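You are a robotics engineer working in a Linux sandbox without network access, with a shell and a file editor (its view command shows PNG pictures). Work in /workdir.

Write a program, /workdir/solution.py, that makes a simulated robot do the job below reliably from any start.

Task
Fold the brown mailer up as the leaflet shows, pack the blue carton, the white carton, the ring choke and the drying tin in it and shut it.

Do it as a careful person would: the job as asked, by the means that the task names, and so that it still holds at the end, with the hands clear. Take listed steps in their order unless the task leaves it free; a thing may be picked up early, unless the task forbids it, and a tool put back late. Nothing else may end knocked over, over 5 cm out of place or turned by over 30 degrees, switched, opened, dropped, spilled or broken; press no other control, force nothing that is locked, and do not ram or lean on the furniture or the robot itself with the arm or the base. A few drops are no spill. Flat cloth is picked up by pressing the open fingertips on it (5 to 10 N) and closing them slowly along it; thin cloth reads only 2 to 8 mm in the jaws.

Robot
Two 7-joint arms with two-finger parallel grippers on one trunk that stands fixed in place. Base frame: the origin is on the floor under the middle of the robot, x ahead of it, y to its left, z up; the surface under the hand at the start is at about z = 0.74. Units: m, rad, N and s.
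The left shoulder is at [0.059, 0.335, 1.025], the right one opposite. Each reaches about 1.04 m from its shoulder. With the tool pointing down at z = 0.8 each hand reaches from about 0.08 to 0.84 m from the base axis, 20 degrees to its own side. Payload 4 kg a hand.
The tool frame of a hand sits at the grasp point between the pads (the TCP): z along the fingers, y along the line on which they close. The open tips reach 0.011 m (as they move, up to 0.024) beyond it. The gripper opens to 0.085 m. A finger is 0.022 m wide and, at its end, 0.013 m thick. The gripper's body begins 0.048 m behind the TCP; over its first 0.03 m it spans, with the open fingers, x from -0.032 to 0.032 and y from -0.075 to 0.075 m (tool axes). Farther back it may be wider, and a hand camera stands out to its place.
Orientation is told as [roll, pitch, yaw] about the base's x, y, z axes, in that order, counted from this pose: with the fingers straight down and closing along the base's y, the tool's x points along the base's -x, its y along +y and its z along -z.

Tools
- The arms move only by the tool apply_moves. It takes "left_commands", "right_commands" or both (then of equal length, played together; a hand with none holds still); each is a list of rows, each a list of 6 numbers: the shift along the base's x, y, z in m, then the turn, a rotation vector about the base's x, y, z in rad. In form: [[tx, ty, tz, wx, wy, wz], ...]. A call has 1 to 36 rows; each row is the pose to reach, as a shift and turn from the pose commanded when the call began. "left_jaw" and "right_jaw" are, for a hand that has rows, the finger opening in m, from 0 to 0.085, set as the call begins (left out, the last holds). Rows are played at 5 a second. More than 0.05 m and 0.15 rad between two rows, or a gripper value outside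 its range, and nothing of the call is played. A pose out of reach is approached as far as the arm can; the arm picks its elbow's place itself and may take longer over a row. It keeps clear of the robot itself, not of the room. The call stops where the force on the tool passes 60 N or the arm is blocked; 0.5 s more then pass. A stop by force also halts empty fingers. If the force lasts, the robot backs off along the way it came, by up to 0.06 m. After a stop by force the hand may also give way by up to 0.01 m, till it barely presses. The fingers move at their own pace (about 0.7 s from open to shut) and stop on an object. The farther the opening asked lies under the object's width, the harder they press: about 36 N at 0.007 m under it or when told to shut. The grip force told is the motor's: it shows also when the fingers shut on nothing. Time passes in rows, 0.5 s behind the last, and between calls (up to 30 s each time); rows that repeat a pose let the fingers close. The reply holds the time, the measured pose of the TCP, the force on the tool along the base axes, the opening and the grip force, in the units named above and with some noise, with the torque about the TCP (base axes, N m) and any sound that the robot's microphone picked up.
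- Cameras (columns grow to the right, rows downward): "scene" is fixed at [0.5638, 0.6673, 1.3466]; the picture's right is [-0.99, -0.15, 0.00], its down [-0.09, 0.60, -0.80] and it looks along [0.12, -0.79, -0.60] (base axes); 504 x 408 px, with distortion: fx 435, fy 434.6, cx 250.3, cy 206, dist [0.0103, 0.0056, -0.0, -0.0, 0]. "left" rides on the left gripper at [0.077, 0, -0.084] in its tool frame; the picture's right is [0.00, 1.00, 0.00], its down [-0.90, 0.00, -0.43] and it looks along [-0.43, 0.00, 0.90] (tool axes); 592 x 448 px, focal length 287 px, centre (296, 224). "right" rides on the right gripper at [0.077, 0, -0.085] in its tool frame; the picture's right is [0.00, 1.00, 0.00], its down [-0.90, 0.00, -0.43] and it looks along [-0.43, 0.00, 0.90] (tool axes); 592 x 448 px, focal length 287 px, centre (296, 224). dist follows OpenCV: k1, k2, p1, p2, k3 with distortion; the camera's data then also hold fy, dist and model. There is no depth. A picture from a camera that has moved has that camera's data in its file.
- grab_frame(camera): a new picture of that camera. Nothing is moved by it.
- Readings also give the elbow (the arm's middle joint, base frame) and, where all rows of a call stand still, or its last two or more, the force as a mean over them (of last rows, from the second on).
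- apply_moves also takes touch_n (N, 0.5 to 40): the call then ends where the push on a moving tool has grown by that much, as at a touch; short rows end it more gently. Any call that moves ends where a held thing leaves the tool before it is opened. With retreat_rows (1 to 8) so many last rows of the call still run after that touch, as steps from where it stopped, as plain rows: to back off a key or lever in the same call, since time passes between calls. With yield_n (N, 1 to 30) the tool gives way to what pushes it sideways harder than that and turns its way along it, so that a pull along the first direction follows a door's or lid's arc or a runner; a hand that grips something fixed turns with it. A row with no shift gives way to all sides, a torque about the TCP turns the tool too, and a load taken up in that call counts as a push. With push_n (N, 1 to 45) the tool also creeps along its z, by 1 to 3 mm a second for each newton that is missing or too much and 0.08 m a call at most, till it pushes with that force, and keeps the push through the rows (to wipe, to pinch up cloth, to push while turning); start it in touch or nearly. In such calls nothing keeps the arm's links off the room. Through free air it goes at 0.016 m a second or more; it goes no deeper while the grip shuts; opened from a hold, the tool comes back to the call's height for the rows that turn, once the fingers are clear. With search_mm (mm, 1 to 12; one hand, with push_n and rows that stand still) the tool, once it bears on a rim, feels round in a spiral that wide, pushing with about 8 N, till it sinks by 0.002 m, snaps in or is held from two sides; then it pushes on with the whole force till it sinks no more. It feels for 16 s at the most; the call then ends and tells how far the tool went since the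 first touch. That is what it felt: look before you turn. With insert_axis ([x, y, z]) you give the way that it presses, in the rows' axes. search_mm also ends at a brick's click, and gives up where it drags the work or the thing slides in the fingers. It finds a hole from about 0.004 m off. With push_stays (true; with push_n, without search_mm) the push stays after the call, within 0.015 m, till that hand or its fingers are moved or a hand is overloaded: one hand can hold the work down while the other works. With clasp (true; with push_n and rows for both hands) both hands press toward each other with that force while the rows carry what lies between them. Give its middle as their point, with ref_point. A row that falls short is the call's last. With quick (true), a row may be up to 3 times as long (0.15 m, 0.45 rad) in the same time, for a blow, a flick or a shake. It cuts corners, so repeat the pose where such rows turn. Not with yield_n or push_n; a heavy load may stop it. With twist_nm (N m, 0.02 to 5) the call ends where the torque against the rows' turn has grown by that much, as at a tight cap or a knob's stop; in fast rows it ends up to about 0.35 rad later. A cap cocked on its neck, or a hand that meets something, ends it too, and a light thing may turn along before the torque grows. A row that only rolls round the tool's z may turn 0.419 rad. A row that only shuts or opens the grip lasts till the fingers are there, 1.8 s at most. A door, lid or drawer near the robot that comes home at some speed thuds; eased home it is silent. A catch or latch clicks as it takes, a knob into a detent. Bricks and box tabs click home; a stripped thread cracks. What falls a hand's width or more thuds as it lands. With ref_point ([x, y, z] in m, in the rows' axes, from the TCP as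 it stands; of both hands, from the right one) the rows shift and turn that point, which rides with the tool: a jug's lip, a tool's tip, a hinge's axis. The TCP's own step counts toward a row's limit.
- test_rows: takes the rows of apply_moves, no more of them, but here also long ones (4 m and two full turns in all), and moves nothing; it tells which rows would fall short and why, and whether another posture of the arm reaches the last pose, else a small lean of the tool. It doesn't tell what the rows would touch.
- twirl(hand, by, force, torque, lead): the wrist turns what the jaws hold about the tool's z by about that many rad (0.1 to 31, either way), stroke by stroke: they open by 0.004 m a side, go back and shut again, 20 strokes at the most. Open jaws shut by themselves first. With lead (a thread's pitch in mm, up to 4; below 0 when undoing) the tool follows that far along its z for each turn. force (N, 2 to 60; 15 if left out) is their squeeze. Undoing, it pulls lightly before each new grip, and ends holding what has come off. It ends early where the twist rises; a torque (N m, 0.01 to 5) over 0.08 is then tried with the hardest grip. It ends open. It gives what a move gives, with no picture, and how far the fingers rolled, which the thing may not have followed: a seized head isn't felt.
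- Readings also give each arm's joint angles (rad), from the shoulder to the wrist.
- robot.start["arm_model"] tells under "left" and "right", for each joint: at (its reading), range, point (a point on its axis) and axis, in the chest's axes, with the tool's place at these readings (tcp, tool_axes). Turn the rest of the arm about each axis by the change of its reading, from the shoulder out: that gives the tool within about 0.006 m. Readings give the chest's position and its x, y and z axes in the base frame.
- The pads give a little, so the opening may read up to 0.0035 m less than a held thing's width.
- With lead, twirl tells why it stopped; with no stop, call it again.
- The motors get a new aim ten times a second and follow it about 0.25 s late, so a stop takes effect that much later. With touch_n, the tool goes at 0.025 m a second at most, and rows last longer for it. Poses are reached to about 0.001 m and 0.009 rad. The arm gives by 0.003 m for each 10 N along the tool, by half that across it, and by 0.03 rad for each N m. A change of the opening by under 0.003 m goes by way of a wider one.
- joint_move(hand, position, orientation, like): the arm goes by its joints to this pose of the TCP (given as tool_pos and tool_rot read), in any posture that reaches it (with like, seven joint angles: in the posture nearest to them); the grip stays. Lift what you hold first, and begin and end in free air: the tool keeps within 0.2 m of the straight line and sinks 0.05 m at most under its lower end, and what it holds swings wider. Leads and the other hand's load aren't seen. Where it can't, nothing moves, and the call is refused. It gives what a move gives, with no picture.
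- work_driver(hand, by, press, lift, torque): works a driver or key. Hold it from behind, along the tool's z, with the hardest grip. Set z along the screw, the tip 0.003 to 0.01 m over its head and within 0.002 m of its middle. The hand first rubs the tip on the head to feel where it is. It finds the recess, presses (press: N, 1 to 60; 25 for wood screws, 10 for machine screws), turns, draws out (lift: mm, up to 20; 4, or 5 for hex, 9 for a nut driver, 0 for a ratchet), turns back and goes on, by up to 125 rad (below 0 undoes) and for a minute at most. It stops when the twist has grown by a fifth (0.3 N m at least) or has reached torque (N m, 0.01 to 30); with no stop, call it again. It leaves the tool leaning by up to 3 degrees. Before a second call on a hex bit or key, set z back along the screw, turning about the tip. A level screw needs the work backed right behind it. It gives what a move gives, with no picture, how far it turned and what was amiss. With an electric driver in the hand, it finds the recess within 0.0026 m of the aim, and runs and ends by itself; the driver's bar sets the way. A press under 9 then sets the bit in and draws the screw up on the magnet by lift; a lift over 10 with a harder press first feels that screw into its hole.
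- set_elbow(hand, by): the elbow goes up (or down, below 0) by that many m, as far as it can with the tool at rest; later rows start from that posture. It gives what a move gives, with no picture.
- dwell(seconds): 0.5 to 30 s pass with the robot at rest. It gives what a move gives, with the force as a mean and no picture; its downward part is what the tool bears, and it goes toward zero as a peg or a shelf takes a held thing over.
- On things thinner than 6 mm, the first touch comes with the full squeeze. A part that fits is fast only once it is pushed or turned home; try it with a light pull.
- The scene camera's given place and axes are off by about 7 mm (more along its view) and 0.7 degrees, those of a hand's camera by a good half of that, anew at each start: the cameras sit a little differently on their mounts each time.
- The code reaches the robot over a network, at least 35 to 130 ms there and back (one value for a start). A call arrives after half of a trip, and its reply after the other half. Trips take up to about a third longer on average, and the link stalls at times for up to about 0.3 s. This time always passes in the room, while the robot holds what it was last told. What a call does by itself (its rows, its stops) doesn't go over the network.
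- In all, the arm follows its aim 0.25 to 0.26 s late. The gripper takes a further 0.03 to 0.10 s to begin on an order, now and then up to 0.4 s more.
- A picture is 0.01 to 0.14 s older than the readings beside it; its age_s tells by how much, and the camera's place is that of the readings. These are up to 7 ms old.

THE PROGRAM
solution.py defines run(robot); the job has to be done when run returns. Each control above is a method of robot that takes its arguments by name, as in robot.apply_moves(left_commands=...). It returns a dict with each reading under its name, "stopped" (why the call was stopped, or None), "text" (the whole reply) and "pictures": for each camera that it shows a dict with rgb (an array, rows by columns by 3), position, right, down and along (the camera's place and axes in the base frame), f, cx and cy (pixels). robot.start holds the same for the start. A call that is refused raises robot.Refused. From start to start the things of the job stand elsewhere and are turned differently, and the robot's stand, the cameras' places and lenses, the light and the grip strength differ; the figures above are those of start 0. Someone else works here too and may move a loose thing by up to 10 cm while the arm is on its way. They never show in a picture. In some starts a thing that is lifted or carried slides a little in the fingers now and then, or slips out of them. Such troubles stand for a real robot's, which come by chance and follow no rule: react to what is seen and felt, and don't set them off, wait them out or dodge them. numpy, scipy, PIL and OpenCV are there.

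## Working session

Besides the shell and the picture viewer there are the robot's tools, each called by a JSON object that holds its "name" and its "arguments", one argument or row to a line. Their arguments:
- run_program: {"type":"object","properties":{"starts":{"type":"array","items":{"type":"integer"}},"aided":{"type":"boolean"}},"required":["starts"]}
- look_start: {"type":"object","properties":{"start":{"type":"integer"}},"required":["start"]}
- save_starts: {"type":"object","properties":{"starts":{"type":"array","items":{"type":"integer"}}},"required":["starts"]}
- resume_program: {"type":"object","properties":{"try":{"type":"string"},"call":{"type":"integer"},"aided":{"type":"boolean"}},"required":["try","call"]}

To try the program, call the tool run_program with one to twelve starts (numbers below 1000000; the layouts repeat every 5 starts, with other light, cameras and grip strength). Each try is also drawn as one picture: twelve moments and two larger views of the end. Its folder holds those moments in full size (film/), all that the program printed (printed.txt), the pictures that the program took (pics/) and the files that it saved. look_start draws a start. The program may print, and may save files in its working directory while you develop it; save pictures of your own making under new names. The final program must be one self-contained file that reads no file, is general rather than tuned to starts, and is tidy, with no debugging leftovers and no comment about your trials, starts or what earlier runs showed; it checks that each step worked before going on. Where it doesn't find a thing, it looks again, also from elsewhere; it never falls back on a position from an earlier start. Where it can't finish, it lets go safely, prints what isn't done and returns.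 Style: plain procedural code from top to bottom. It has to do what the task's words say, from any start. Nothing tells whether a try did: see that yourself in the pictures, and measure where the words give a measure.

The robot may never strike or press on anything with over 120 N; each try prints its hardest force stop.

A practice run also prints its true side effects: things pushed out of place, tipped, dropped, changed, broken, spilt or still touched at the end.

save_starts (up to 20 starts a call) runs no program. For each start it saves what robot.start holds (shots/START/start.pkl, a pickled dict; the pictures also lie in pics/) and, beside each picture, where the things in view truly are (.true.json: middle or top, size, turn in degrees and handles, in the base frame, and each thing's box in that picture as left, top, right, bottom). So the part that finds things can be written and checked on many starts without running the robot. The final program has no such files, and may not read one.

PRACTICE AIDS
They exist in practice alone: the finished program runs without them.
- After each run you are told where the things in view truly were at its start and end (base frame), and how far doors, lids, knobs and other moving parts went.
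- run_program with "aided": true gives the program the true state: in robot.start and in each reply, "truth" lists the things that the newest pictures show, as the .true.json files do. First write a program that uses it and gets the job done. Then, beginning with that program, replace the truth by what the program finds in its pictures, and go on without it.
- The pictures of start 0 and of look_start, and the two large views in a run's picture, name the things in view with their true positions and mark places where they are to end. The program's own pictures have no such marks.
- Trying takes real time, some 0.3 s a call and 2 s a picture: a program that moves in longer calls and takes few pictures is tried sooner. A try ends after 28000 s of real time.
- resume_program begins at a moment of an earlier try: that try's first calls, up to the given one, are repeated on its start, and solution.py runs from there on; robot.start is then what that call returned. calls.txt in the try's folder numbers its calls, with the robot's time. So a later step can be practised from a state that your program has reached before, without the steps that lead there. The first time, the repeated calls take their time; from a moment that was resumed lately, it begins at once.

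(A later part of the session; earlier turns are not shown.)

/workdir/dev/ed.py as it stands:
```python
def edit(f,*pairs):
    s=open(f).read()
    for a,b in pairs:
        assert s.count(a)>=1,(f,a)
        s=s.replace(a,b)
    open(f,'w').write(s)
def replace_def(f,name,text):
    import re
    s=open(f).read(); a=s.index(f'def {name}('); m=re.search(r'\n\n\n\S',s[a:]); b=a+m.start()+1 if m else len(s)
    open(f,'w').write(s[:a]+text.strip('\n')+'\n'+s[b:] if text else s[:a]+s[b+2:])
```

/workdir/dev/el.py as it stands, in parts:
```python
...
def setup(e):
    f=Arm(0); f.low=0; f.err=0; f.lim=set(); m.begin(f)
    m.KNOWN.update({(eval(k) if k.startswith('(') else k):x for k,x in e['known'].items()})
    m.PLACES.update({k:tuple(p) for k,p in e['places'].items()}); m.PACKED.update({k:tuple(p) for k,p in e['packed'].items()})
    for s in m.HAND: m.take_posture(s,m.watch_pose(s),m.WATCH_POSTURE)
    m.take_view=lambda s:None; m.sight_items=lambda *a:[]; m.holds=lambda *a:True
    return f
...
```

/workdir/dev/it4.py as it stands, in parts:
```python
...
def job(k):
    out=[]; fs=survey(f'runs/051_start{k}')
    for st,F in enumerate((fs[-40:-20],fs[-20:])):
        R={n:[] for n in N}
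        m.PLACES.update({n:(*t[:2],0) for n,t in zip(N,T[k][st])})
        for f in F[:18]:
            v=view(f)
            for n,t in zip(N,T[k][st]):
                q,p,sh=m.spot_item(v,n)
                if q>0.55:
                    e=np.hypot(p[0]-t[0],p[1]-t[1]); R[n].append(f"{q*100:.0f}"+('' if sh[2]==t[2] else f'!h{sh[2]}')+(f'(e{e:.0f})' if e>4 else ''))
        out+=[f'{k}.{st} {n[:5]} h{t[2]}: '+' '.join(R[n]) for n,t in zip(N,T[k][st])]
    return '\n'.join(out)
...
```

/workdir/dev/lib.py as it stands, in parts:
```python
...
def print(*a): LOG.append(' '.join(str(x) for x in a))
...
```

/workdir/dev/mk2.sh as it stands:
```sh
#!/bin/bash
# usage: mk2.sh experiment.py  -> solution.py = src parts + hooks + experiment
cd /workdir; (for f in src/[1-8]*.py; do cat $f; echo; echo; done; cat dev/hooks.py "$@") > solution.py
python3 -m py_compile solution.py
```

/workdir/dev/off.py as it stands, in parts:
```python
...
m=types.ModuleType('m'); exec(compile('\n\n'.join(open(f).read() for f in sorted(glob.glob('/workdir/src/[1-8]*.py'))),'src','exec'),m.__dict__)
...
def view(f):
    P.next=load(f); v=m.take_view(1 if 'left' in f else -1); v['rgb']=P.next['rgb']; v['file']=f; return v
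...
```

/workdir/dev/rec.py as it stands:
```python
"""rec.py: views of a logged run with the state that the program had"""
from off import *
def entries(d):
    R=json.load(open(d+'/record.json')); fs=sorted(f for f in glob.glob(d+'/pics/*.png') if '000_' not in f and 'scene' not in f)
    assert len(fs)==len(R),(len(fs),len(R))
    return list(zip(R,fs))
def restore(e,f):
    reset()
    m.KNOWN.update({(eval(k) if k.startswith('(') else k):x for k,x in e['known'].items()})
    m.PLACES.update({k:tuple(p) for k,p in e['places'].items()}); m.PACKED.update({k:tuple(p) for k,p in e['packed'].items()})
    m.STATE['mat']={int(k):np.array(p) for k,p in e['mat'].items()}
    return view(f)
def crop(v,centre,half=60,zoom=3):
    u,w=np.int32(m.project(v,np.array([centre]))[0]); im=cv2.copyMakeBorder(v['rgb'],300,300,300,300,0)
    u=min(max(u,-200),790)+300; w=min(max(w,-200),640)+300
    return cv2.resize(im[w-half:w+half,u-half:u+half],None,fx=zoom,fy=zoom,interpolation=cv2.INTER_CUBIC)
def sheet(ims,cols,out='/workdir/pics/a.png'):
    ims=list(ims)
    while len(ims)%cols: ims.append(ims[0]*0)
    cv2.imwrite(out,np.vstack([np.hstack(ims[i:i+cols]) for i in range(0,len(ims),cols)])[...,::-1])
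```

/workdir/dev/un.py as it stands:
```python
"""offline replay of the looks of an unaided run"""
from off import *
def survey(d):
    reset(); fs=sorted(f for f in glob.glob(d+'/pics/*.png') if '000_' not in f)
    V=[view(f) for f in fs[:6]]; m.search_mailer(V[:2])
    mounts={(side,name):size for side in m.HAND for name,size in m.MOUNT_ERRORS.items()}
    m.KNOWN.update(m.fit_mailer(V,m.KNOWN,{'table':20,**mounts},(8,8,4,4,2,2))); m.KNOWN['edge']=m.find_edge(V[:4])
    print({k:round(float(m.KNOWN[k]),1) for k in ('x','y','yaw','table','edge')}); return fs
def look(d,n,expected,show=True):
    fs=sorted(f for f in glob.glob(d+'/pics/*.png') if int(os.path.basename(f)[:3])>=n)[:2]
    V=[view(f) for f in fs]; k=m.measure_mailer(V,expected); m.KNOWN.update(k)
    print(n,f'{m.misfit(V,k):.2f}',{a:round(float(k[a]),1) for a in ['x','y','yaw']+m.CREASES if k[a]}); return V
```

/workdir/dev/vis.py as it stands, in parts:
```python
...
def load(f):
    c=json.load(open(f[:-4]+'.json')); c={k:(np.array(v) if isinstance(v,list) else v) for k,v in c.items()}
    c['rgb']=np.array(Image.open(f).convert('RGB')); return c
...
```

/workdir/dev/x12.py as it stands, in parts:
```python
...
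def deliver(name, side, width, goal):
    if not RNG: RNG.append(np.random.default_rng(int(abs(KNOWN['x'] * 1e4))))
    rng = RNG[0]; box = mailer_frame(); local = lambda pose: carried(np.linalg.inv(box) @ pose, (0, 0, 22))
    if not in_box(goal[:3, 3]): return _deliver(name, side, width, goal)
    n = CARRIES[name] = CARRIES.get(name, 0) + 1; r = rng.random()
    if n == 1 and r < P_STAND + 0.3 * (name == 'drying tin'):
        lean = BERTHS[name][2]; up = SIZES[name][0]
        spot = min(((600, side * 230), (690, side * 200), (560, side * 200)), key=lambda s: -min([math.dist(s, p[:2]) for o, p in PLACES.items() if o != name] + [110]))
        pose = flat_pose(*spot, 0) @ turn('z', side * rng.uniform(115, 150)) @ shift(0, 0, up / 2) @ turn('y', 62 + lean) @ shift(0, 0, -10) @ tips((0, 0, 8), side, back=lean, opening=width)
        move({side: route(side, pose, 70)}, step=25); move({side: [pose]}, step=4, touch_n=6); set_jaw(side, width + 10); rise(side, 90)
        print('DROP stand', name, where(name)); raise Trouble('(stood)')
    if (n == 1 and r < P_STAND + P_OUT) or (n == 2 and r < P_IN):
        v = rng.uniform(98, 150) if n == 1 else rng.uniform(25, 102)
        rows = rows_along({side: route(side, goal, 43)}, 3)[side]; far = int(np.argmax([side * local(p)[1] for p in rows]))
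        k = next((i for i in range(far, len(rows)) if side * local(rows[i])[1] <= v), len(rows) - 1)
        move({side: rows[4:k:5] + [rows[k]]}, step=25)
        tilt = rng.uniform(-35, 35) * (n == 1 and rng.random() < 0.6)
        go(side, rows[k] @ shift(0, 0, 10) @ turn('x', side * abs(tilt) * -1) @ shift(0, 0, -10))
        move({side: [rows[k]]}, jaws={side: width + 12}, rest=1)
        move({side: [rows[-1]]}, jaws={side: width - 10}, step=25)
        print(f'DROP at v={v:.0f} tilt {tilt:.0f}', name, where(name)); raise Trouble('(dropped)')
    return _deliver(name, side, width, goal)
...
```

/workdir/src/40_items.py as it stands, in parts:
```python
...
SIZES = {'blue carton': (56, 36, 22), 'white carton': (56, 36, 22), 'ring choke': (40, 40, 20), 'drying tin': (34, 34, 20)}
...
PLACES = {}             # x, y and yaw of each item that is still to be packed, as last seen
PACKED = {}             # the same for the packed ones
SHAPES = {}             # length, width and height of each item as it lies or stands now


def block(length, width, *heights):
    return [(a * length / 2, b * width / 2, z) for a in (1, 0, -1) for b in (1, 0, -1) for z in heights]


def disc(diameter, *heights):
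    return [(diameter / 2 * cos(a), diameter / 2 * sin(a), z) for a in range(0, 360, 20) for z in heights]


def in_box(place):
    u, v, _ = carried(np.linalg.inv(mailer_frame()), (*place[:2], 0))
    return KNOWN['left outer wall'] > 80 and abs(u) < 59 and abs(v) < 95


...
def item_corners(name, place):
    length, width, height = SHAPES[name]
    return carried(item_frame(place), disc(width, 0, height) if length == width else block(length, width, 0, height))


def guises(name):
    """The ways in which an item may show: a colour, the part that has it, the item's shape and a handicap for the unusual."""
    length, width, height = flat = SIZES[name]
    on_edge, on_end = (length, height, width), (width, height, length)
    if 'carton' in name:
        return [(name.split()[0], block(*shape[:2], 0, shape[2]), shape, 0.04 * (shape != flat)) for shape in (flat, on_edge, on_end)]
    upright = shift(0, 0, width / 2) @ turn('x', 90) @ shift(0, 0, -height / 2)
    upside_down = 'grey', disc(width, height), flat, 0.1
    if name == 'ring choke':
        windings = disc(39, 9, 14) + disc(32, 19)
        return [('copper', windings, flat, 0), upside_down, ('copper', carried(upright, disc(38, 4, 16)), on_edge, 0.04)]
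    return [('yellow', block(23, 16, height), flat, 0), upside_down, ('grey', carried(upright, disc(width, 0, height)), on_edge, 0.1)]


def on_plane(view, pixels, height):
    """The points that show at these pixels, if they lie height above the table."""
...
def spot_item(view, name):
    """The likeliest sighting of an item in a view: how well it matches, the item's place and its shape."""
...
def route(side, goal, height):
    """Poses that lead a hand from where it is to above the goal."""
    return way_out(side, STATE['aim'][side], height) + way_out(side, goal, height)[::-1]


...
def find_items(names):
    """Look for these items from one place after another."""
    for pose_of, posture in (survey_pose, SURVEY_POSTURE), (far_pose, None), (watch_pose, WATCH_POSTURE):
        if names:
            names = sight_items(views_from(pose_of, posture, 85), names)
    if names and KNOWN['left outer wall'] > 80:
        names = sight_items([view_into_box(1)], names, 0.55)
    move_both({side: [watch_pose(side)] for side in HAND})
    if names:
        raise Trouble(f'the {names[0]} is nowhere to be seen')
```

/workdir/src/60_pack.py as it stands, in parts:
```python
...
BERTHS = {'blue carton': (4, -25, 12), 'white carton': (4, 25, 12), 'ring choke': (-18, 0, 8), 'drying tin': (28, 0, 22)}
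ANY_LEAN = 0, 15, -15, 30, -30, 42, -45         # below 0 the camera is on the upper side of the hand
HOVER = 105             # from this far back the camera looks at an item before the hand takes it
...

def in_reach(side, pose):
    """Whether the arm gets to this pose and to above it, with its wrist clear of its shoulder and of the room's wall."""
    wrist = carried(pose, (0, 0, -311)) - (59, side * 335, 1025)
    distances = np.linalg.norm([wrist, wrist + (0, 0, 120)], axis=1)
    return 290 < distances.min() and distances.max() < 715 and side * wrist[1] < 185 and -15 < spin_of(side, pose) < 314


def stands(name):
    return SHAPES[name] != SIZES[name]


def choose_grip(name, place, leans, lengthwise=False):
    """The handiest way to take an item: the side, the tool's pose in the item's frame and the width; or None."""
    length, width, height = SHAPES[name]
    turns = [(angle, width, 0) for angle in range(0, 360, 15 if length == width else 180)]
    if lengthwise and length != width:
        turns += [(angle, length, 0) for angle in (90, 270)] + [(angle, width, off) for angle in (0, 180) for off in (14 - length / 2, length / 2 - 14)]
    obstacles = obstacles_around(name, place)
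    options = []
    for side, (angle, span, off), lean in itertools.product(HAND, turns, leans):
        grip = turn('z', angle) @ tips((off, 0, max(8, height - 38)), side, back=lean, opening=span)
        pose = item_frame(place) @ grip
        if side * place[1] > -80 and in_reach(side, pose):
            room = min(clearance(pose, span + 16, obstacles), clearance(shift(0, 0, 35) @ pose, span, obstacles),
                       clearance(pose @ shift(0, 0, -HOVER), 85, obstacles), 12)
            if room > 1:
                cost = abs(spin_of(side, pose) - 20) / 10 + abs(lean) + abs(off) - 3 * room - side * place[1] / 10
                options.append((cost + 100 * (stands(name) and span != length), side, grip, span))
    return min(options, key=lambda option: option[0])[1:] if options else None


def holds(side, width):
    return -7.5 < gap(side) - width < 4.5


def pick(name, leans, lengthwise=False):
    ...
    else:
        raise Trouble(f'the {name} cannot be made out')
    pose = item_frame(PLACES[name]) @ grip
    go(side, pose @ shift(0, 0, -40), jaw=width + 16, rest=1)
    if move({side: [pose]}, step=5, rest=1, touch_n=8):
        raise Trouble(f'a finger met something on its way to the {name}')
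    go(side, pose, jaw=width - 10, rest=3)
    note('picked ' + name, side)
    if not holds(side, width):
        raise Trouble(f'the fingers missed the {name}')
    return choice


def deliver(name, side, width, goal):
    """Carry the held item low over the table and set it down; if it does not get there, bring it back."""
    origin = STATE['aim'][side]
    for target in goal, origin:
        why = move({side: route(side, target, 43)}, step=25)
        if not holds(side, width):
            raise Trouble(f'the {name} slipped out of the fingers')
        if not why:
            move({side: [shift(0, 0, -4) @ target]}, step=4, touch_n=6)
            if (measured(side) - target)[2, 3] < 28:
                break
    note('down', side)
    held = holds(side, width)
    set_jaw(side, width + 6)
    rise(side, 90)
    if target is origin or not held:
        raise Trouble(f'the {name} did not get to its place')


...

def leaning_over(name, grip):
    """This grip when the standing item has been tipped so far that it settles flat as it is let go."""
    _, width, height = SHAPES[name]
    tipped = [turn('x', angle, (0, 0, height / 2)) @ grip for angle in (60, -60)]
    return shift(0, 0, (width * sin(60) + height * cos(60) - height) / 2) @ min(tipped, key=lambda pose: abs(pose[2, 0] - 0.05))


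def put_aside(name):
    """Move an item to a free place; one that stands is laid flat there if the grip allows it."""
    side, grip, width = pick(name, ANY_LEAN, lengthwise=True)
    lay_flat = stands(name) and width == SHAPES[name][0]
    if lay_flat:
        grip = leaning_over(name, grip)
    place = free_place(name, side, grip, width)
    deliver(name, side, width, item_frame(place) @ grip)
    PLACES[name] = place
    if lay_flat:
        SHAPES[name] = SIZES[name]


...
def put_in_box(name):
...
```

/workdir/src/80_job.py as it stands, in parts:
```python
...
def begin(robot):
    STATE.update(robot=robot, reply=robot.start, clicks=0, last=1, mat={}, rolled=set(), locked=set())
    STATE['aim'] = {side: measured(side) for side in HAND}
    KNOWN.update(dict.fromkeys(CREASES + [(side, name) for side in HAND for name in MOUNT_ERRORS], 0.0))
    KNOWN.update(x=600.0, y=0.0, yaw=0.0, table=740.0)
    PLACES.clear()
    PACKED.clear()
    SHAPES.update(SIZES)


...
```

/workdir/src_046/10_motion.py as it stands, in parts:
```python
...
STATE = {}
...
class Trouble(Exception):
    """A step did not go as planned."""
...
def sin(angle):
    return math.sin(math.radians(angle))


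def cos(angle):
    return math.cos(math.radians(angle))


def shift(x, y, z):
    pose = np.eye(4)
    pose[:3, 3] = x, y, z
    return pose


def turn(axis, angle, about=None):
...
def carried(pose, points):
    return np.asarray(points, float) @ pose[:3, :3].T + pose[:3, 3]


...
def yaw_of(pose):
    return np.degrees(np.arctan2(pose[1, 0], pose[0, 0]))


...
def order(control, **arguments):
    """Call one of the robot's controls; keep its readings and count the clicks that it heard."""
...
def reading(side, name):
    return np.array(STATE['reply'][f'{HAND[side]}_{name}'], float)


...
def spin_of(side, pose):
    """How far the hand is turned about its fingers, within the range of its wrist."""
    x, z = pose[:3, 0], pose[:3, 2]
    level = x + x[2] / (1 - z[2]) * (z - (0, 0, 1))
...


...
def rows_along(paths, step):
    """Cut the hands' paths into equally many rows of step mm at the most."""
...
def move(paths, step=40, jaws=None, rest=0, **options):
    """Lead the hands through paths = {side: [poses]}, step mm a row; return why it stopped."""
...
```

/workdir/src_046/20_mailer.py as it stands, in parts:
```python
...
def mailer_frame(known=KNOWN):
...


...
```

```bash
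cd /workdir && cat > /tmp/e.py <<'E'
import sys; sys.path.insert(0,'dev')
from ed import *
f='src/40_items.py'
replace_def(f,'guises','''
def guises(name):
    """The ways in which an item may show: a colour, the part that has it, the item's shape and a handicap for the unusual."""
    length, width, height = flat = SIZES[name]
    on_edge, on_end = (length, height, width), (width, height, length)
    upside_down = 'grey', disc(width, height), flat, 0.1
    if name == 'ring choke':
        ways = [('copper', disc(39, 9, 14) + disc(32, 19), flat, 0), upside_down,
                ('copper', tread(39, 12, 180), on_edge, 0.04), ('copper', tread(39, 12, 70), on_edge, 0.1)]
    elif name == 'drying tin':      # its upright faces mirror the mat
        ways = [('yellow', block(23, 16, height), flat, 0), upside_down, ('grey', tread(width, height, 70), on_edge, 0.1)]
    else:
        ways = [(name.split()[0], block(*shape[:2], 0, shape[2]), shape, 0.04 * (shape != flat)) for shape in (flat, on_edge, on_end)]
    return ways if name in UPSET else ways[:1]
''')
edit(f,('''def in_box(place):''','''def tread(diameter, width, arc):
    """The rim of a wheel that stands on the table, arc degrees to either side of its top."""
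    return [(diameter / 2 * sin(a), y, diameter / 2 * (1 + cos(a))) for a in np.linspace(-arc, arc, 19) for y in (-width / 2, width / 2)]


def in_box(place):'''),
('''as it lies or stands now
''','''as it lies or stands now
UPSET = set()           # the items that may have turned over
'''),
('''    if names:
        raise Trouble(f'the {names[0]} is nowhere''','''    if names:
        UPSET.update(names)
        raise Trouble(f'the {names[0]} is nowhere'''))
f='src/60_pack.py'
edit(f,('''        if not holds(side, width):
            raise Trouble(f'the {name} slipped''','''        if not holds(side, width):
            UPSET.add(name)
            raise Trouble(f'the {name} slipped'''),
('''    if target is origin or not held:
''','''    if target is origin or not held:
        UPSET.add(name)
'''))
replace_def(f,'in_reach','''
def in_reach(side, pose):
    """Whether the arm gets to this pose and to above it, with its wrist clear of its shoulder and its elbow of the room's wall."""
    wrist, forearm = carried(pose, [(0, 0, -311), (0, 0, -500)]) - (59, side * 335, 1025)
    distances = np.linalg.norm([wrist, wrist + (0, 0, 120)], axis=1)
    return 290 < distances.min() and distances.max() < 715 and side * forearm[1] < 165 and -15 < spin_of(side, pose) < 314
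''')
edit('src/80_job.py',('''    PACKED.clear()
''','''    PACKED.clear()
    UPSET.clear()
'''))
edit('dev/x12.py',("print('DROP stand'","UPSET.add(name); print('DROP stand'"),("print(f'DROP at v","UPSET.add(name); print(f'DROP at v"))
edit('dev/it4.py',("    for st,F in","    m.UPSET.update(N)\n    for st,F in"))
E
python3 /tmp/e.py; cat > dev/el2.py <<'E'
"""Monte Carlo: right elbow and reach while an item that lies anywhere is packed"""
from el import *
from multiprocessing import Pool
E=min(json.load(open('runs/052_start70/record.json')),key=lambda e:abs(e['call']-208))
def job(i):
    rng=np.random.default_rng(i); f=setup(E); name=list(m.SIZES)[rng.integers(4)]; m.UPSET.add(name)
    m.PLACES.clear(); m.note=lambda *a:None; m.bear_down=lambda *a,**k:True
    g=m.guises(name); m.SHAPES[name]=shape=g[rng.integers(len(g))][2]
    while True:
        m.PLACES[name]=p=(rng.uniform(505,830),-rng.uniform(110,460),rng.uniform(0,180))
        u,v,_=m.carried(np.linalg.inv(m.mailer_frame()),m.item_corners(name,p)).T
        if abs(v).min()>101 or u.min()>62: break
    L=[]; _p=m.deliver
    def d(n,s,w,goal): L.append(f"{m.STATE['aim'][s][:3,3].round()[:2]}{m.STATE['aim'][s][:3,2].round(1)}s{m.spin_of(s,m.STATE['aim'][s]):.0f}->{goal[:2,3].round()}{goal[:3,2].round(1)}s{m.spin_of(s,goal):.0f}"); _p(n,s,w,goal)
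    m.deliver=d; m.push_aside=lambda *a:None
    try: m.put_in_box(name); r=''
    except m.Trouble as t: r=str(t)
    m.deliver=_p
    return f.low,f.err,f.lim,name,shape,np.round(p).tolist(),r,L
R=Pool(2).map(job,range(int(sys.argv[1])))
print('low',np.percentile([r[0] for r in R],[0,2,5,10,25,50]).round(3),'moves',np.bincount([len(r[7]) for r in R]))
for r in R:
    if r[0]<-0.585 or r[1]>0.003 or r[6] or len(r[7])>3: print(f'{r[0]:.2f} {r[1]*1000:.0f}',*r[2:7],*r[7][:2])
E
time OMP_NUM_THREADS=1 python3 -W ignore dev/el2.py 120 | cut -c1-260
```

```text
low [-0.687 -0.677 -0.659 -0.627 -0.487 -0.487] moves [ 1 40 67 12]
-0.61 0 set() drying tin (34, 34, 20) [593.0, -124.0, 3.0]  [ 589. -140.][ 0.1  0.7 -0.7]s102->[ 645. -285.][ 0.7  0.2 -0.7]s162 [ 652. -276.][ 0.3 -0.2 -0.9]s27->[579.  -4.][ 0.4 -0.  -0.9]s1
-0.68 0 set() ring choke (40, 20, 40) [671.0, -452.0, 15.0]  [ 671. -452.][ 0.  0. -1.]s75->[ 671. -382.][ 0.8  0.2 -0.5]s165 [ 677. -379.][ 0.1 -0.  -1. ]s15->[539.  -3.][ 0.1 -0.  -1. ]s1
-0.49 13 {6} ring choke (40, 20, 40) [768.0, -290.0, 51.0]  [ 763. -287.][ 0.2 -0.2 -1. ]s39->[ 546. -341.][-0.7  0.1 -0.7]s9 [ 537. -339.][ 0.1 -0.1 -1. ]s24->[539.  -3.][ 0.1 -0.  -1. ]s1
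-0.49 94 {6} white carton (56, 22, 36) [617.0, -239.0, 67.0]  [ 617. -239.][ 0.  0. -1.]s23->[ 624. -242.][-0.8  0.3 -0.5]s23 [ 615. -244.][ 0.1  0.2 -1. ]s293->[559.  21.][ 0.2 -0.  -1. ]s1
-0.67 0 set() white carton (36, 22, 56) [598.0, -321.0, 140.0]  [ 598. -321.][ 0.  0. -1.]s130->[ 590. -344.][ 0.8  0.3 -0.5]s160 [ 599. -336.][ 0.1 -0.2 -1. ]s70->[559.  21.][ 0.2 -0.  -1. ]s1
-0.67 0 set() drying tin (34, 20, 34) [572.0, -400.0, 27.0]  [ 572. -400.][ 0.  0. -1.]s63->[ 649. -286.][ 0.8  0.4 -0.5]s153 [ 652. -277.][ 0.4 -0.1 -0.9]s18->[579.  -4.][ 0.4 -0.  -0.9]s1
-0.49 15 {6} drying tin (34, 20, 34) [783.0, -394.0, 47.0]  [ 779. -390.][ 0.2 -0.2 -1. ]s43->[ 549. -362.][-0.7  0.2 -0.7]s13 [ 532. -358.][ 0.4 -0.1 -0.9]s13->[579.  -4.][ 0.4 -0.  -0.9]s1
-0.49 0 set() ring choke (40, 20, 40) [645.0, -143.0, 63.0] no hand can get at the ring choke [ 635. -163.][ 0.3  0.6 -0.7]s297->[ 635. -163.][ 0.3  0.6 -0.7]s297 [ 635. -163.][ 0.3  0.6 -0.7]s297->[ 635. -163.][ 0.3  0.6 -0.7]s297
-0.49 62 {6} ring choke (40, 20, 40) [557.0, -305.0, 66.0]  [ 557. -305.][ 0.  0. -1.]s24->[ 566. -309.][-0.8  0.3 -0.5]s24 [ 554. -304.][ 0.1 -0.1 -1. ]s24->[539.  -3.][ 0.1 -0.  -1. ]s1
-0.66 0 set() white carton (36, 22, 56) [702.0, -358.0, 16.0]  [ 702. -358.][ 0.  0. -1.]s74->[ 689. -363.][ 0.8  0.2 -0.5]s164 [ 699. -355.][ 0.1 -0.2 -1. ]s74->[559.  21.][ 0.2 -0.  -1. ]s1
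-0.59 0 set() blue carton (36, 22, 56) [713.0, -155.0, 20.0]  [ 713. -155.][ 0.  0. -1.]s70->[ 710. -244.][ 0.8  0.3 -0.5]s160 [ 719. -236.][ 0.1 -0.2 -1. ]s70->[558. -29.][ 0.2 -0.  -1. ]s1
-0.69 103 {5, 7} blue carton (36, 22, 56) [607.0, -152.0, 58.0]  [ 598. -167.][ 0.4  0.6 -0.7]s122->[ 646. -271.][ 0.6 -0.4 -0.7]s212 [ 660. -280.][ 0.  0. -1.]s122->[ 650. -285.][ 0.8  0.4 -0.5]s152
-0.60 0 set() blue carton (56, 36, 22) [644.0, -142.0, 107.0]  [ 649. -158.][-0.2  0.7 -0.7]s73->[ 645. -305.][ 0.7  0.2 -0.7]s163 [ 665. -299.][-0.2 -0.1 -1. ]s163->[558. -29.][ 0.2 -0.  -1. ]s1
-0.49 63 {6} ring choke (40, 20, 40) [527.0, -345.0, 85.0]  [ 527. -345.][ 0.  0. -1.]s5->[ 536. -346.][-0.9  0.1 -0.5]s5 [ 524. -344.][ 0.1 -0.  -1. ]s20->[539.  -3.][ 0.1 -0.  -1. ]s1
-0.65 0 set() ring choke (40, 20, 40) [730.0, -440.0, 11.0]  [ 730. -440.][ 0.  0. -1.]s79->[ 731. -402.][ 0.9  0.2 -0.5]s169 [ 737. -399.][ 0.1 -0.  -1. ]s19->[539.  -3.][ 0.1 -0.  -1. ]s1
-0.65 0 set() blue carton (36, 22, 56) [648.0, -411.0, 126.0]  [ 648. -411.][ 0.  0. -1.]s144->[ 629. -421.][ 0.9  0.1 -0.5]s174 [ 640. -415.][ 0.  -0.2 -1. ]s84->[558. -29.][ 0.2 -0.  -1. ]s1
-0.64 0 set() drying tin (34, 20, 34) [776.0, -302.0, 175.0]  [ 770. -301.][ 0.3 -0.  -1. ]s5->[ 734. -299.][ 0.3 -0.  -1. ]s5 [ 740. -300.][ 0.  0. -1.]s95->[ 729. -305.][ 0.8  0.4 -0.5]s155
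-0.49 19 {6} white carton (36, 22, 56) [605.0, -199.0, 40.0]  [ 605. -199.][ 0.  0. -1.]s50->[ 612. -208.][-0.6  0.7 -0.5]s50 [ 608. -203.][-0.2  0.2 -1. ]s50->[ 681. -285.][-0.   0.3 -1. ]s80
-0.50 180 {4} blue carton (36, 22, 56) [657.0, -404.0, 61.0]  [ 657. -404.][ 0.  0. -1.]s29->[ 667. -410.][-0.8  0.4 -0.5]s29 [ 660. -400.][-0.1 -0.2 -1. ]s119->[558. -29.][ 0.2 -0.  -1. ]s1
-0.49 181 {2, 4, 6} white carton (56, 22, 36) [748.0, -383.0, 52.0]  [ 748. -383.][ 0.  0. -1.]s38->[ 755. -388.][-0.7  0.5 -0.5]s38 [ 745. -387.][ 0.1  0.2 -1. ]s308->[559.  21.][ 0.2 -0.  -1. ]s1
0.00 0 set() ring choke (40, 20, 40) [675.0, -133.0, 57.0] no hand can get at the ring choke
-0.67 0 set() drying tin (34, 20, 34) [507.0, -191.0, 21.0]  [ 507. -191.][ 0.  0. -1.]s69->[ 589. -344.][ 0.8  0.3 -0.5]s159 [ 592. -336.][ 0.3 -0.2 -0.9]s24->[579.  -4.][ 0.4 -0.  -0.9]s1
-0.68 0 set() blue carton (36, 22, 56) [528.0, -433.0, 6.0]  [ 528. -433.][ 0.  0. -1.]s84->[ 609. -421.][ 0.9  0.1 -0.5]s174 [ 620. -415.][ 0.  -0.2 -1. ]s84->[558. -29.][ 0.2 -0.  -1. ]s1
-0.63 0 set() ring choke (40, 20, 40) [783.0, -186.0, 176.0]  [ 777. -186.][ 0.3 -0.  -1. ]s4->[ 734. -240.][ 0.3 -0.  -1. ]s4 [ 740. -240.][ 0.  0. -1.]s94->[ 712. -244.][ 0.8  0.4 -0.5]s154
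-0.49 14 {6} ring choke (40, 20, 40) [760.0, -170.0, 87.0]  [ 754. -170.][ 0.3 -0.  -1. ]s3->[ 546. -340.][-0.7  0.  -0.7]s3 [ 537. -339.][ 0.1 -0.  -1. ]s18->[539.  -3.][ 0.1 -0.  -1. ]s1
-0.49 23 {6} white carton (56, 22, 36) [530.0, -233.0, 60.0]  [ 530. -233.][ 0.  0. -1.]s30->[ 537. -237.][-0.8  0.4 -0.5]s30 [ 532. -228.][-0.1 -0.2 -1. ]s120->[559.  21.][ 0.2 -0.  -1. ]s1
-0.49 190 {4} drying tin (34, 20, 34) [682.0, -271.0, 78.0]  [ 682. -271.][ 0.  0. -1.]s12->[ 694. -273.][-0.8  0.2 -0.5]s12 [ 674. -267.][ 0.3 -0.2 -0.9]s27->[579.  -4.][ 0.4 -0.  -0.9]s1
-0.49 18 {6, 7} white carton (56, 22, 36) [802.0, -189.0, 69.0]  [ 797. -187.][ 0.2 -0.1 -1. ]s21->[ 545. -339.][-0.7 -0.1 -0.7]s-9 [ 540. -335.][ 0.  -0.2 -1. ]s81->[559.  21.][ 0.2 -0.  -1. ]s1
-0.54 221 {4, 6, 7} drying tin (34, 20, 34) [744.0, -302.0, 88.0]  [ 744. -302.][ 0.  0. -1.]s2->[ 756. -302.][-0.9  0.  -0.5]s2 [ 735. -299.][ 0.4 -0.1 -0.9]s17->[579.  -4.][ 0.4 -0.  -0.9]s1
-0.61 0 set() white carton (36, 22, 56) [782.0, -135.0, 52.0]  [ 778. -140.][ 0.2  0.2 -1. ]s128->[ 735. -236.][ 0.2 -0.2 -1. ]s218 [ 740. -240.][ 0.  0. -1.]s128->[ 710. -244.][ 0.8  0.3 -0.5]s158
-0.61 0 set() ring choke (40, 20, 40) [730.0, -186.0, 23.0]  [ 730. -186.][ 0.  0. -1.]s67->[ 712. -243.][ 0.8  0.3 -0.5]s157 [ 717. -239.][ 0.1 -0.1 -1. ]s22->[539.  -3.][ 0.1 -0.  -1. ]s1
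-0.64 0 {5} blue carton (36, 22, 56) [710.0, -151.0, 63.0]  [ 710. -151.][ 0.  0. -1.]s207->[ 711. -246.][ 0.7  0.5 -0.5]s147 [ 718. -236.][ 0.1 -0.2 -1. ]s57->[558. -29.][ 0.2 -0.  -1. ]s1
-0.49 18 {6, 7} ring choke (40, 20, 40) [778.0, -373.0, 60.0]  [ 773. -370.][ 0.2 -0.1 -1. ]s30->[ 546. -380.][-0.7  0.  -0.7]s0 [ 537. -379.][ 0.1 -0.  -1. ]s15->[539.  -3.][ 0.1 -0.  -1. ]s1
-0.49 158 {6, 7} ring choke (40, 20, 40) [672.0, -359.0, 90.0]  [ 672. -359.][ 0.  0. -1.]s-0->[ 681. -359.][-0.9 -0.  -0.5]s-0 [ 669. -359.][ 0.1 -0.  -1. ]s15->[539.  -3.][ 0.1 -0.  -1. ]s1
-0.49 63 {6} blue carton (36, 22, 56) [556.0, -321.0, 65.0]  [ 556. -321.][ 0.  0. -1.]s25->[ 567. -326.][-0.8  0.4 -0.5]s25 [ 558. -317.][-0.1 -0.2 -1. ]s115->[558. -29.][ 0.2 -0.  -1. ]s1
-0.65 0 {5} white carton (36, 22, 56) [743.0, -397.0, 26.0]  [ 743. -397.][ 0.  0. -1.]s64->[ 730. -305.][ 0.8  0.4 -0.5]s154 [ 738. -296.][ 0.1 -0.2 -1. ]s64->[559.  21.][ 0.2 -0.  -1. ]s1
real	1m45.832s
user	3m8.598s
sys	0m0.484s
```

```bash
cd /workdir && cat > /tmp/e.py <<'E'
import sys; sys.path.insert(0,'dev')
from ed import *
f='src/60_pack.py'
replace_def(f,'leaning_over','''
def letting_go(name, grip, lay_flat):
    """This grip as the item is set down: with the hand leaning little, or with the item tipped so far that it settles flat."""
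    length, width, height = SHAPES[name]
    lean = np.degrees(np.arcsin(grip[2, 0]))
    tilt = math.copysign(46, lean) if lay_flat else lean - np.clip(lean, -25, 25)
    tipping = shift(0, 0, height / 2) @ turn('z', yaw_of(grip)) @ turn('y', tilt) @ turn('z', -yaw_of(grip)) @ shift(0, 0, -height / 2)
    return shift(0, 0, -carried(tipping, block(length, width, 0))[:, 2].min()) @ tipping @ grip
''')
edit(f,('''    if lay_flat:
        grip = leaning_over(name, grip)
''','''    grip = letting_go(name, grip, lay_flat)
'''),
("+ abs(lean) + abs(off)","+ abs(abs(lean) - 23 * stands(name)) + abs(off)"),
("ANY_LEAN = 0, 15, -15, 30, -30, 42, -45 ","ANY_LEAN = 0, 15, -15, 23, -23, 32, -32, 42, -45 "))
replace_def(f,'in_reach','''
def in_reach(side, pose):
    """Whether the arm gets to this pose and to above it, with its wrist clear of its shoulder and its elbow of the room's wall."""
    tip, wrist, forearm = carried(pose, [(0, 0, 0), (0, 0, -311), (0, 0, -500)]) - (59, side * 335, 1025)
    distances = np.linalg.norm([wrist, wrist + (0, 0, 120)], axis=1)
    leans_away = np.linalg.norm(wrist[:2]) - np.linalg.norm(tip[:2]) > 140
    return 290 < distances.min() and distances.max() < 715 and side * forearm[1] < 165 and not leans_away and -15 < spin_of(side, pose) < 314
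''')
E
python3 /tmp/e.py; time OMP_NUM_THREADS=1 python3 -W ignore dev/el2.py 200 | cut -c1-260
```

```text
low [-0.542 -0.519 -0.494 -0.487 -0.487 -0.487] moves [  1  67 119  13]
-0.51 9 {4} blue carton (36, 22, 56) [648.0, -411.0, 126.0]  [ 655. -405.][-0.3 -0.2 -0.9]s144->[ 638. -420.][ 0.4  0.  -0.9]s174 [ 640. -415.][ 0.  -0.2 -1. ]s84->[558. -29.][ 0.2 -0.  -1. ]s1
0.00 0 set() ring choke (40, 20, 40) [675.0, -133.0, 57.0] no hand can get at the ring choke
-0.49 6 {6} white carton (36, 22, 56) [622.0, -385.0, 106.0]  [ 630. -382.][-0.4 -0.1 -0.9]s164->[ 620. -378.][ 0.1 -0.4 -0.9]s254 [ 625. -379.][-0.2 -0.1 -1. ]s164->[559.  21.][ 0.2 -0.  -1. ]s1
real	1m26.096s
user	2m43.965s
sys	0m0.734s
```

```bash
cd /workdir && time OMP_NUM_THREADS=1 python3 -W ignore dev/it4.py | grep "ring\|dry" | cut -c1-200; for k in 0 1 2 3 4; do bash dev/mk2.sh dev/x10.py; python3 -W ignore dev/dry.py $k | grep -v "^STEP\|^LOOK\|^SURVEY" | cut -c1-150 | grep "picked\|down\|Trying\|Not done\|calls\|folded" | tr '\n' ';' | sed 's/  */ /g' ; echo; done; cp clean_047.py solution.py
```

```text
62.0 ring  h20: 85 92 93 87 90 86
62.0 dryin h20: 90 95 93 92 93 93
62.1 ring  h20: 83 92 95 87 93 86
62.1 dryin h20: 90 94 93 93 93 93
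63.0 ring  h40: 82 87 89 83 83
63.0 dryin h20: 83 95 94 93 59(e631) 95 92
63.1 ring  h20: 82 86 85 86 88
63.1 dryin h20: 85 94 95 93 94 89
64.0 ring  h40: 85 85 85 80 83
64.0 dryin h20: 89 93 93 96 63(e635) 92 95
64.1 ring  h20: 82(e4) 85 84 86 88
64.1 dryin h20: 87 93 93 96 92 95
65.0 ring  h40: 80 82 88 81 82
65.0 dryin h20: 56(e631) 91 95 94 93 65(e628) 93 94
65.1 ring  h20: 82 85 84 86 88
65.1 dryin h20: 55!h34(e370) 91 94 92 93 93 94
 picked ring choke 15 [540. 217. 770.]; down 15 [540. 340. 766.]; picked blue carton 59 [ 637. -340. 771.]; down 0 [551. -25. 770.]; picked white carton 86 [701. 279. 771.]; down 0 [551. 25. 770.]; picked ring choke 15 [537. 339. 770.]; down 0 [531. 0. 769.]; picked drying tin 15 [ 716. -272. 770.]; down 0 [571. 0. 769.];The mailer is folded, packed and shut.;calls 295 time 655;
 picked white carton 14 [765. 187. 767.]; down 14 [735. 239. 763.]; picked ring choke 15 [559. 285. 770.]; down 15 [560. 340. 766.]; picked blue carton 110 [ 583. -358. 771.]; down 0 [551. -25. 770.]; picked white carton 284 [739. 245. 771.]; down 0 [551. 25. 770.]; picked ring choke 15 [557. 339. 770.]; down 0 [531. 0. 769.]; picked drying tin 15 [ 785. -293. 770.]; down 0 [571. 0. 769.];The mailer is folded, packed and shut.;calls 305 time 683;
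 picked blue carton 85 [ 609. -314. 771.]; down 0 [551. -25. 770.]; picked white carton 122 [652. 285. 771.]; down 0 [551. 25. 770.]; picked ring choke 15 [724. 216. 770.]; down 0 [531. 0. 769.]; picked drying tin 15 [ 723. -296. 770.]; down 0 [571. 0. 769.];The mailer is folded, packed and shut.;calls 287 time 641;
 picked blue carton -12 [ 524. -219. 768.]; down 78 [ 540. -340. 764.]; picked blue carton -12 [ 535. -341. 771.]; down 0 [551. -25. 770.]; picked white carton 32 [829. 244. 766.]; down 32 [734. 236. 762.]; picked white carton 302 [737. 244. 771.]; down 0 [551. 25. 770.]; picked ring choke 15 [609. 369. 770.]; down 0 [531. 0. 769.]; picked drying tin 15 [ 764. -229. 770.]; down 0 [571. 0. 769.];The mailer is folded, packed and shut.;calls 305 time 689;
 picked blue carton 86 [ 657. -323. 771.]; down 0 [551. -25. 770.]; picked white carton 95 [665. 289. 771.]; down 0 [551. 25. 770.]; picked ring choke 15 [592. 331. 770.]; down 0 [531. 0. 769.]; picked drying tin 15 [ 746. -320. 770.]; down 0 [571. 0. 769.];The mailer is folded, packed and shut.;calls 290 time 644;
real	1m6.256s
user	2m7.556s
sys	0m1.522s
```

```bash
cd /workdir && cat > dev/it5.py <<'E'
"""stances of the round items in logged runs, where they were not upright"""
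import sys; sys.path.insert(0,'/workdir/dev')
from rec import *
from multiprocessing import Pool
def job(d):
    out={}
    for e,f in entries(d):
        for name in m.SIZES:
            t=e['truth'].get(name)
            if t and t['tilt']>20 and name in e['places']:
                v=restore(e,f); m.UPSET.add(name); q,p,sh=m.spot_item(v,name)
                if q>0.55:
                    err=np.hypot(p[0]-1000*t['centre'][0],p[1]-1000*t['centre'][1])
                    out.setdefault((name,int(round(t['tilt']/90)*90)),[]).append(f"{q*100:.0f}"+('' if (sh==m.SIZES[name])==(t['tilt']>150) else '!')+(f'(e{err:.0f})' if err>5 else ''))
    return '\n'.join(f'{d[-7:]} {k}: '+' '.join(v[:26]) for k,v in out.items())
print('\n'.join(filter(None,Pool(2).map(job,sys.argv[1:]))))
E
time OMP_NUM_THREADS=1 python3 -W ignore dev/it5.py runs/052_start* | cut -c1-220
cat > /tmp/a.py <<'E'
import sys; sys.path.insert(0,'/workdir/dev')
from un import *
fs=survey('runs/047_start3052'); m.UPSET.add('drying tin')
for f in fs[-24:]:
    q,p,sh=m.spot_item(view(f),'drying tin')
    if q>0.55: print(f[-14:],round(q,2),np.round(p),sh)
E
python3 -W ignore /tmp/a.py
```

```text
start66 ('white carton', 90): 91 94 61!(e26) 59!(e27) 69!(e16) 66!(e16) 68!(e16) 67!(e16)
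start66 ('white carton', 180): 98 97
start66 ('drying tin', 90): 77 85 78! 79 78! 85 78! 80 77 83 76 86 79! 86
start67 ('blue carton', 90): 93 94 93 93 93 94 93 94 93
start68 ('blue carton', 90): 93 92
start68 ('blue carton', 180): 96 97 97
start68 ('ring choke', 90): 81 77 80 78 82 77 82 76 82 79 81 75 80 73
start69 ('blue carton', 90): 93 94
start69 ('blue carton', 180): 97
start69 ('white carton', 180): 96 96 98 97 79! 71(e9) 82(e6) 76(e6) 91
start69 ('ring choke', 90): 80 74 72 83
start69 ('drying tin', 180): 82 84 85
start70 ('ring choke', 90): 70 85 82 92 91 91
start70 ('drying tin', 90): 73!(e306) 80 73 85!(e14) 82!(e12) 65(e15) 64(e17) 65(e17)
start71 ('blue carton', 90): 94 94
start71 ('blue carton', 180): 97 97 93 58(e13) 66! 95 58(e15) 97
start71 ('white carton', 90): 91 94 56!(e16) 63!(e14) 63!(e14) 63!(e14) 63!(e13)
start71 ('white carton', 180): 98 97
start71 ('ring choke', 90): 85 86 87
start71 ('drying tin', 90): 69(e278) 82 71(e278) 72(e277) 78 78 74(e276) 81 71(e277) 72(e277) 84 72(e278) 72(e277) 82 71(e277) 73(e277) 81 60(e8) 70(e278) 79 72(e278)
start72 ('white carton', 90): 91 93
start72 ('ring choke', 90): 78 56!(e199) 71 78 60!(e200) 71 79 59!(e200) 69 80 60!(e200) 68 79 58!(e202) 71 78 59!(e200) 72 79 60!(e200) 73
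start73 ('ring choke', 90): 82 74 59!(e203) 83 79 80 78 81 76 60!(e203) 83 78 60!(e203) 82 79 57!(e203) 82 78
{'x': 601.5, 'y': 3.5, 'yaw': -6.3, 'table': 740.4, 'edge': 479.5}
/394_right.png 0.84 [ 599. -139.    2.] (34, 34, 20)
/402_right.png 0.87 [ 600. -140.   34.] (34, 34, 20)
s/405_left.png 0.69 [ 595. -137.  163.] (34, 20, 34)
/410_right.png 0.87 [ 600. -141.    6.] (34, 34, 20)
/413_right.png 0.87 [ 600. -139.   45.] (34, 34, 20)
/419_right.png 0.87 [ 600. -140.   45.] (34, 34, 20)
s/421_left.png 0.69 [ 595. -137.  165.] (34, 20, 34)
/427_right.png 0.86 [ 600. -140.    2.] (34, 34, 20)
/433_right.png 0.87 [ 600. -139.   30.] (34, 34, 20)
/443_right.png 0.87 [ 600. -141.    5.] (34, 34, 20)
s/445_left.png 0.7 [ 595. -137.  167.] (34, 20, 34)
real	0m41.099s
user	1m16.453s
sys	0m3.207s
```

```bash
cd /workdir && python3 - <<'E'
import sys; sys.path.insert(0,'dev')
from ed import *
edit('dev/x12.py',("        move({side: route(side, pose, 70)}, step=25); move(","""        for p in rows_along({side: route(side, pose, 70)}, 25)[side][3::4]:
            if side < 0 and reading(-1, 'elbow')[1] < -0.42: order('set_elbow', hand='right', by=0.15)
            move({side: [p]}, step=25)
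        move({side: [shift(0, 0, 30) @ pose]}, step=25); move("""))
E
bash dev/mk2.sh dev/x10.py dev/x12.py
```

```text
(no output)
```

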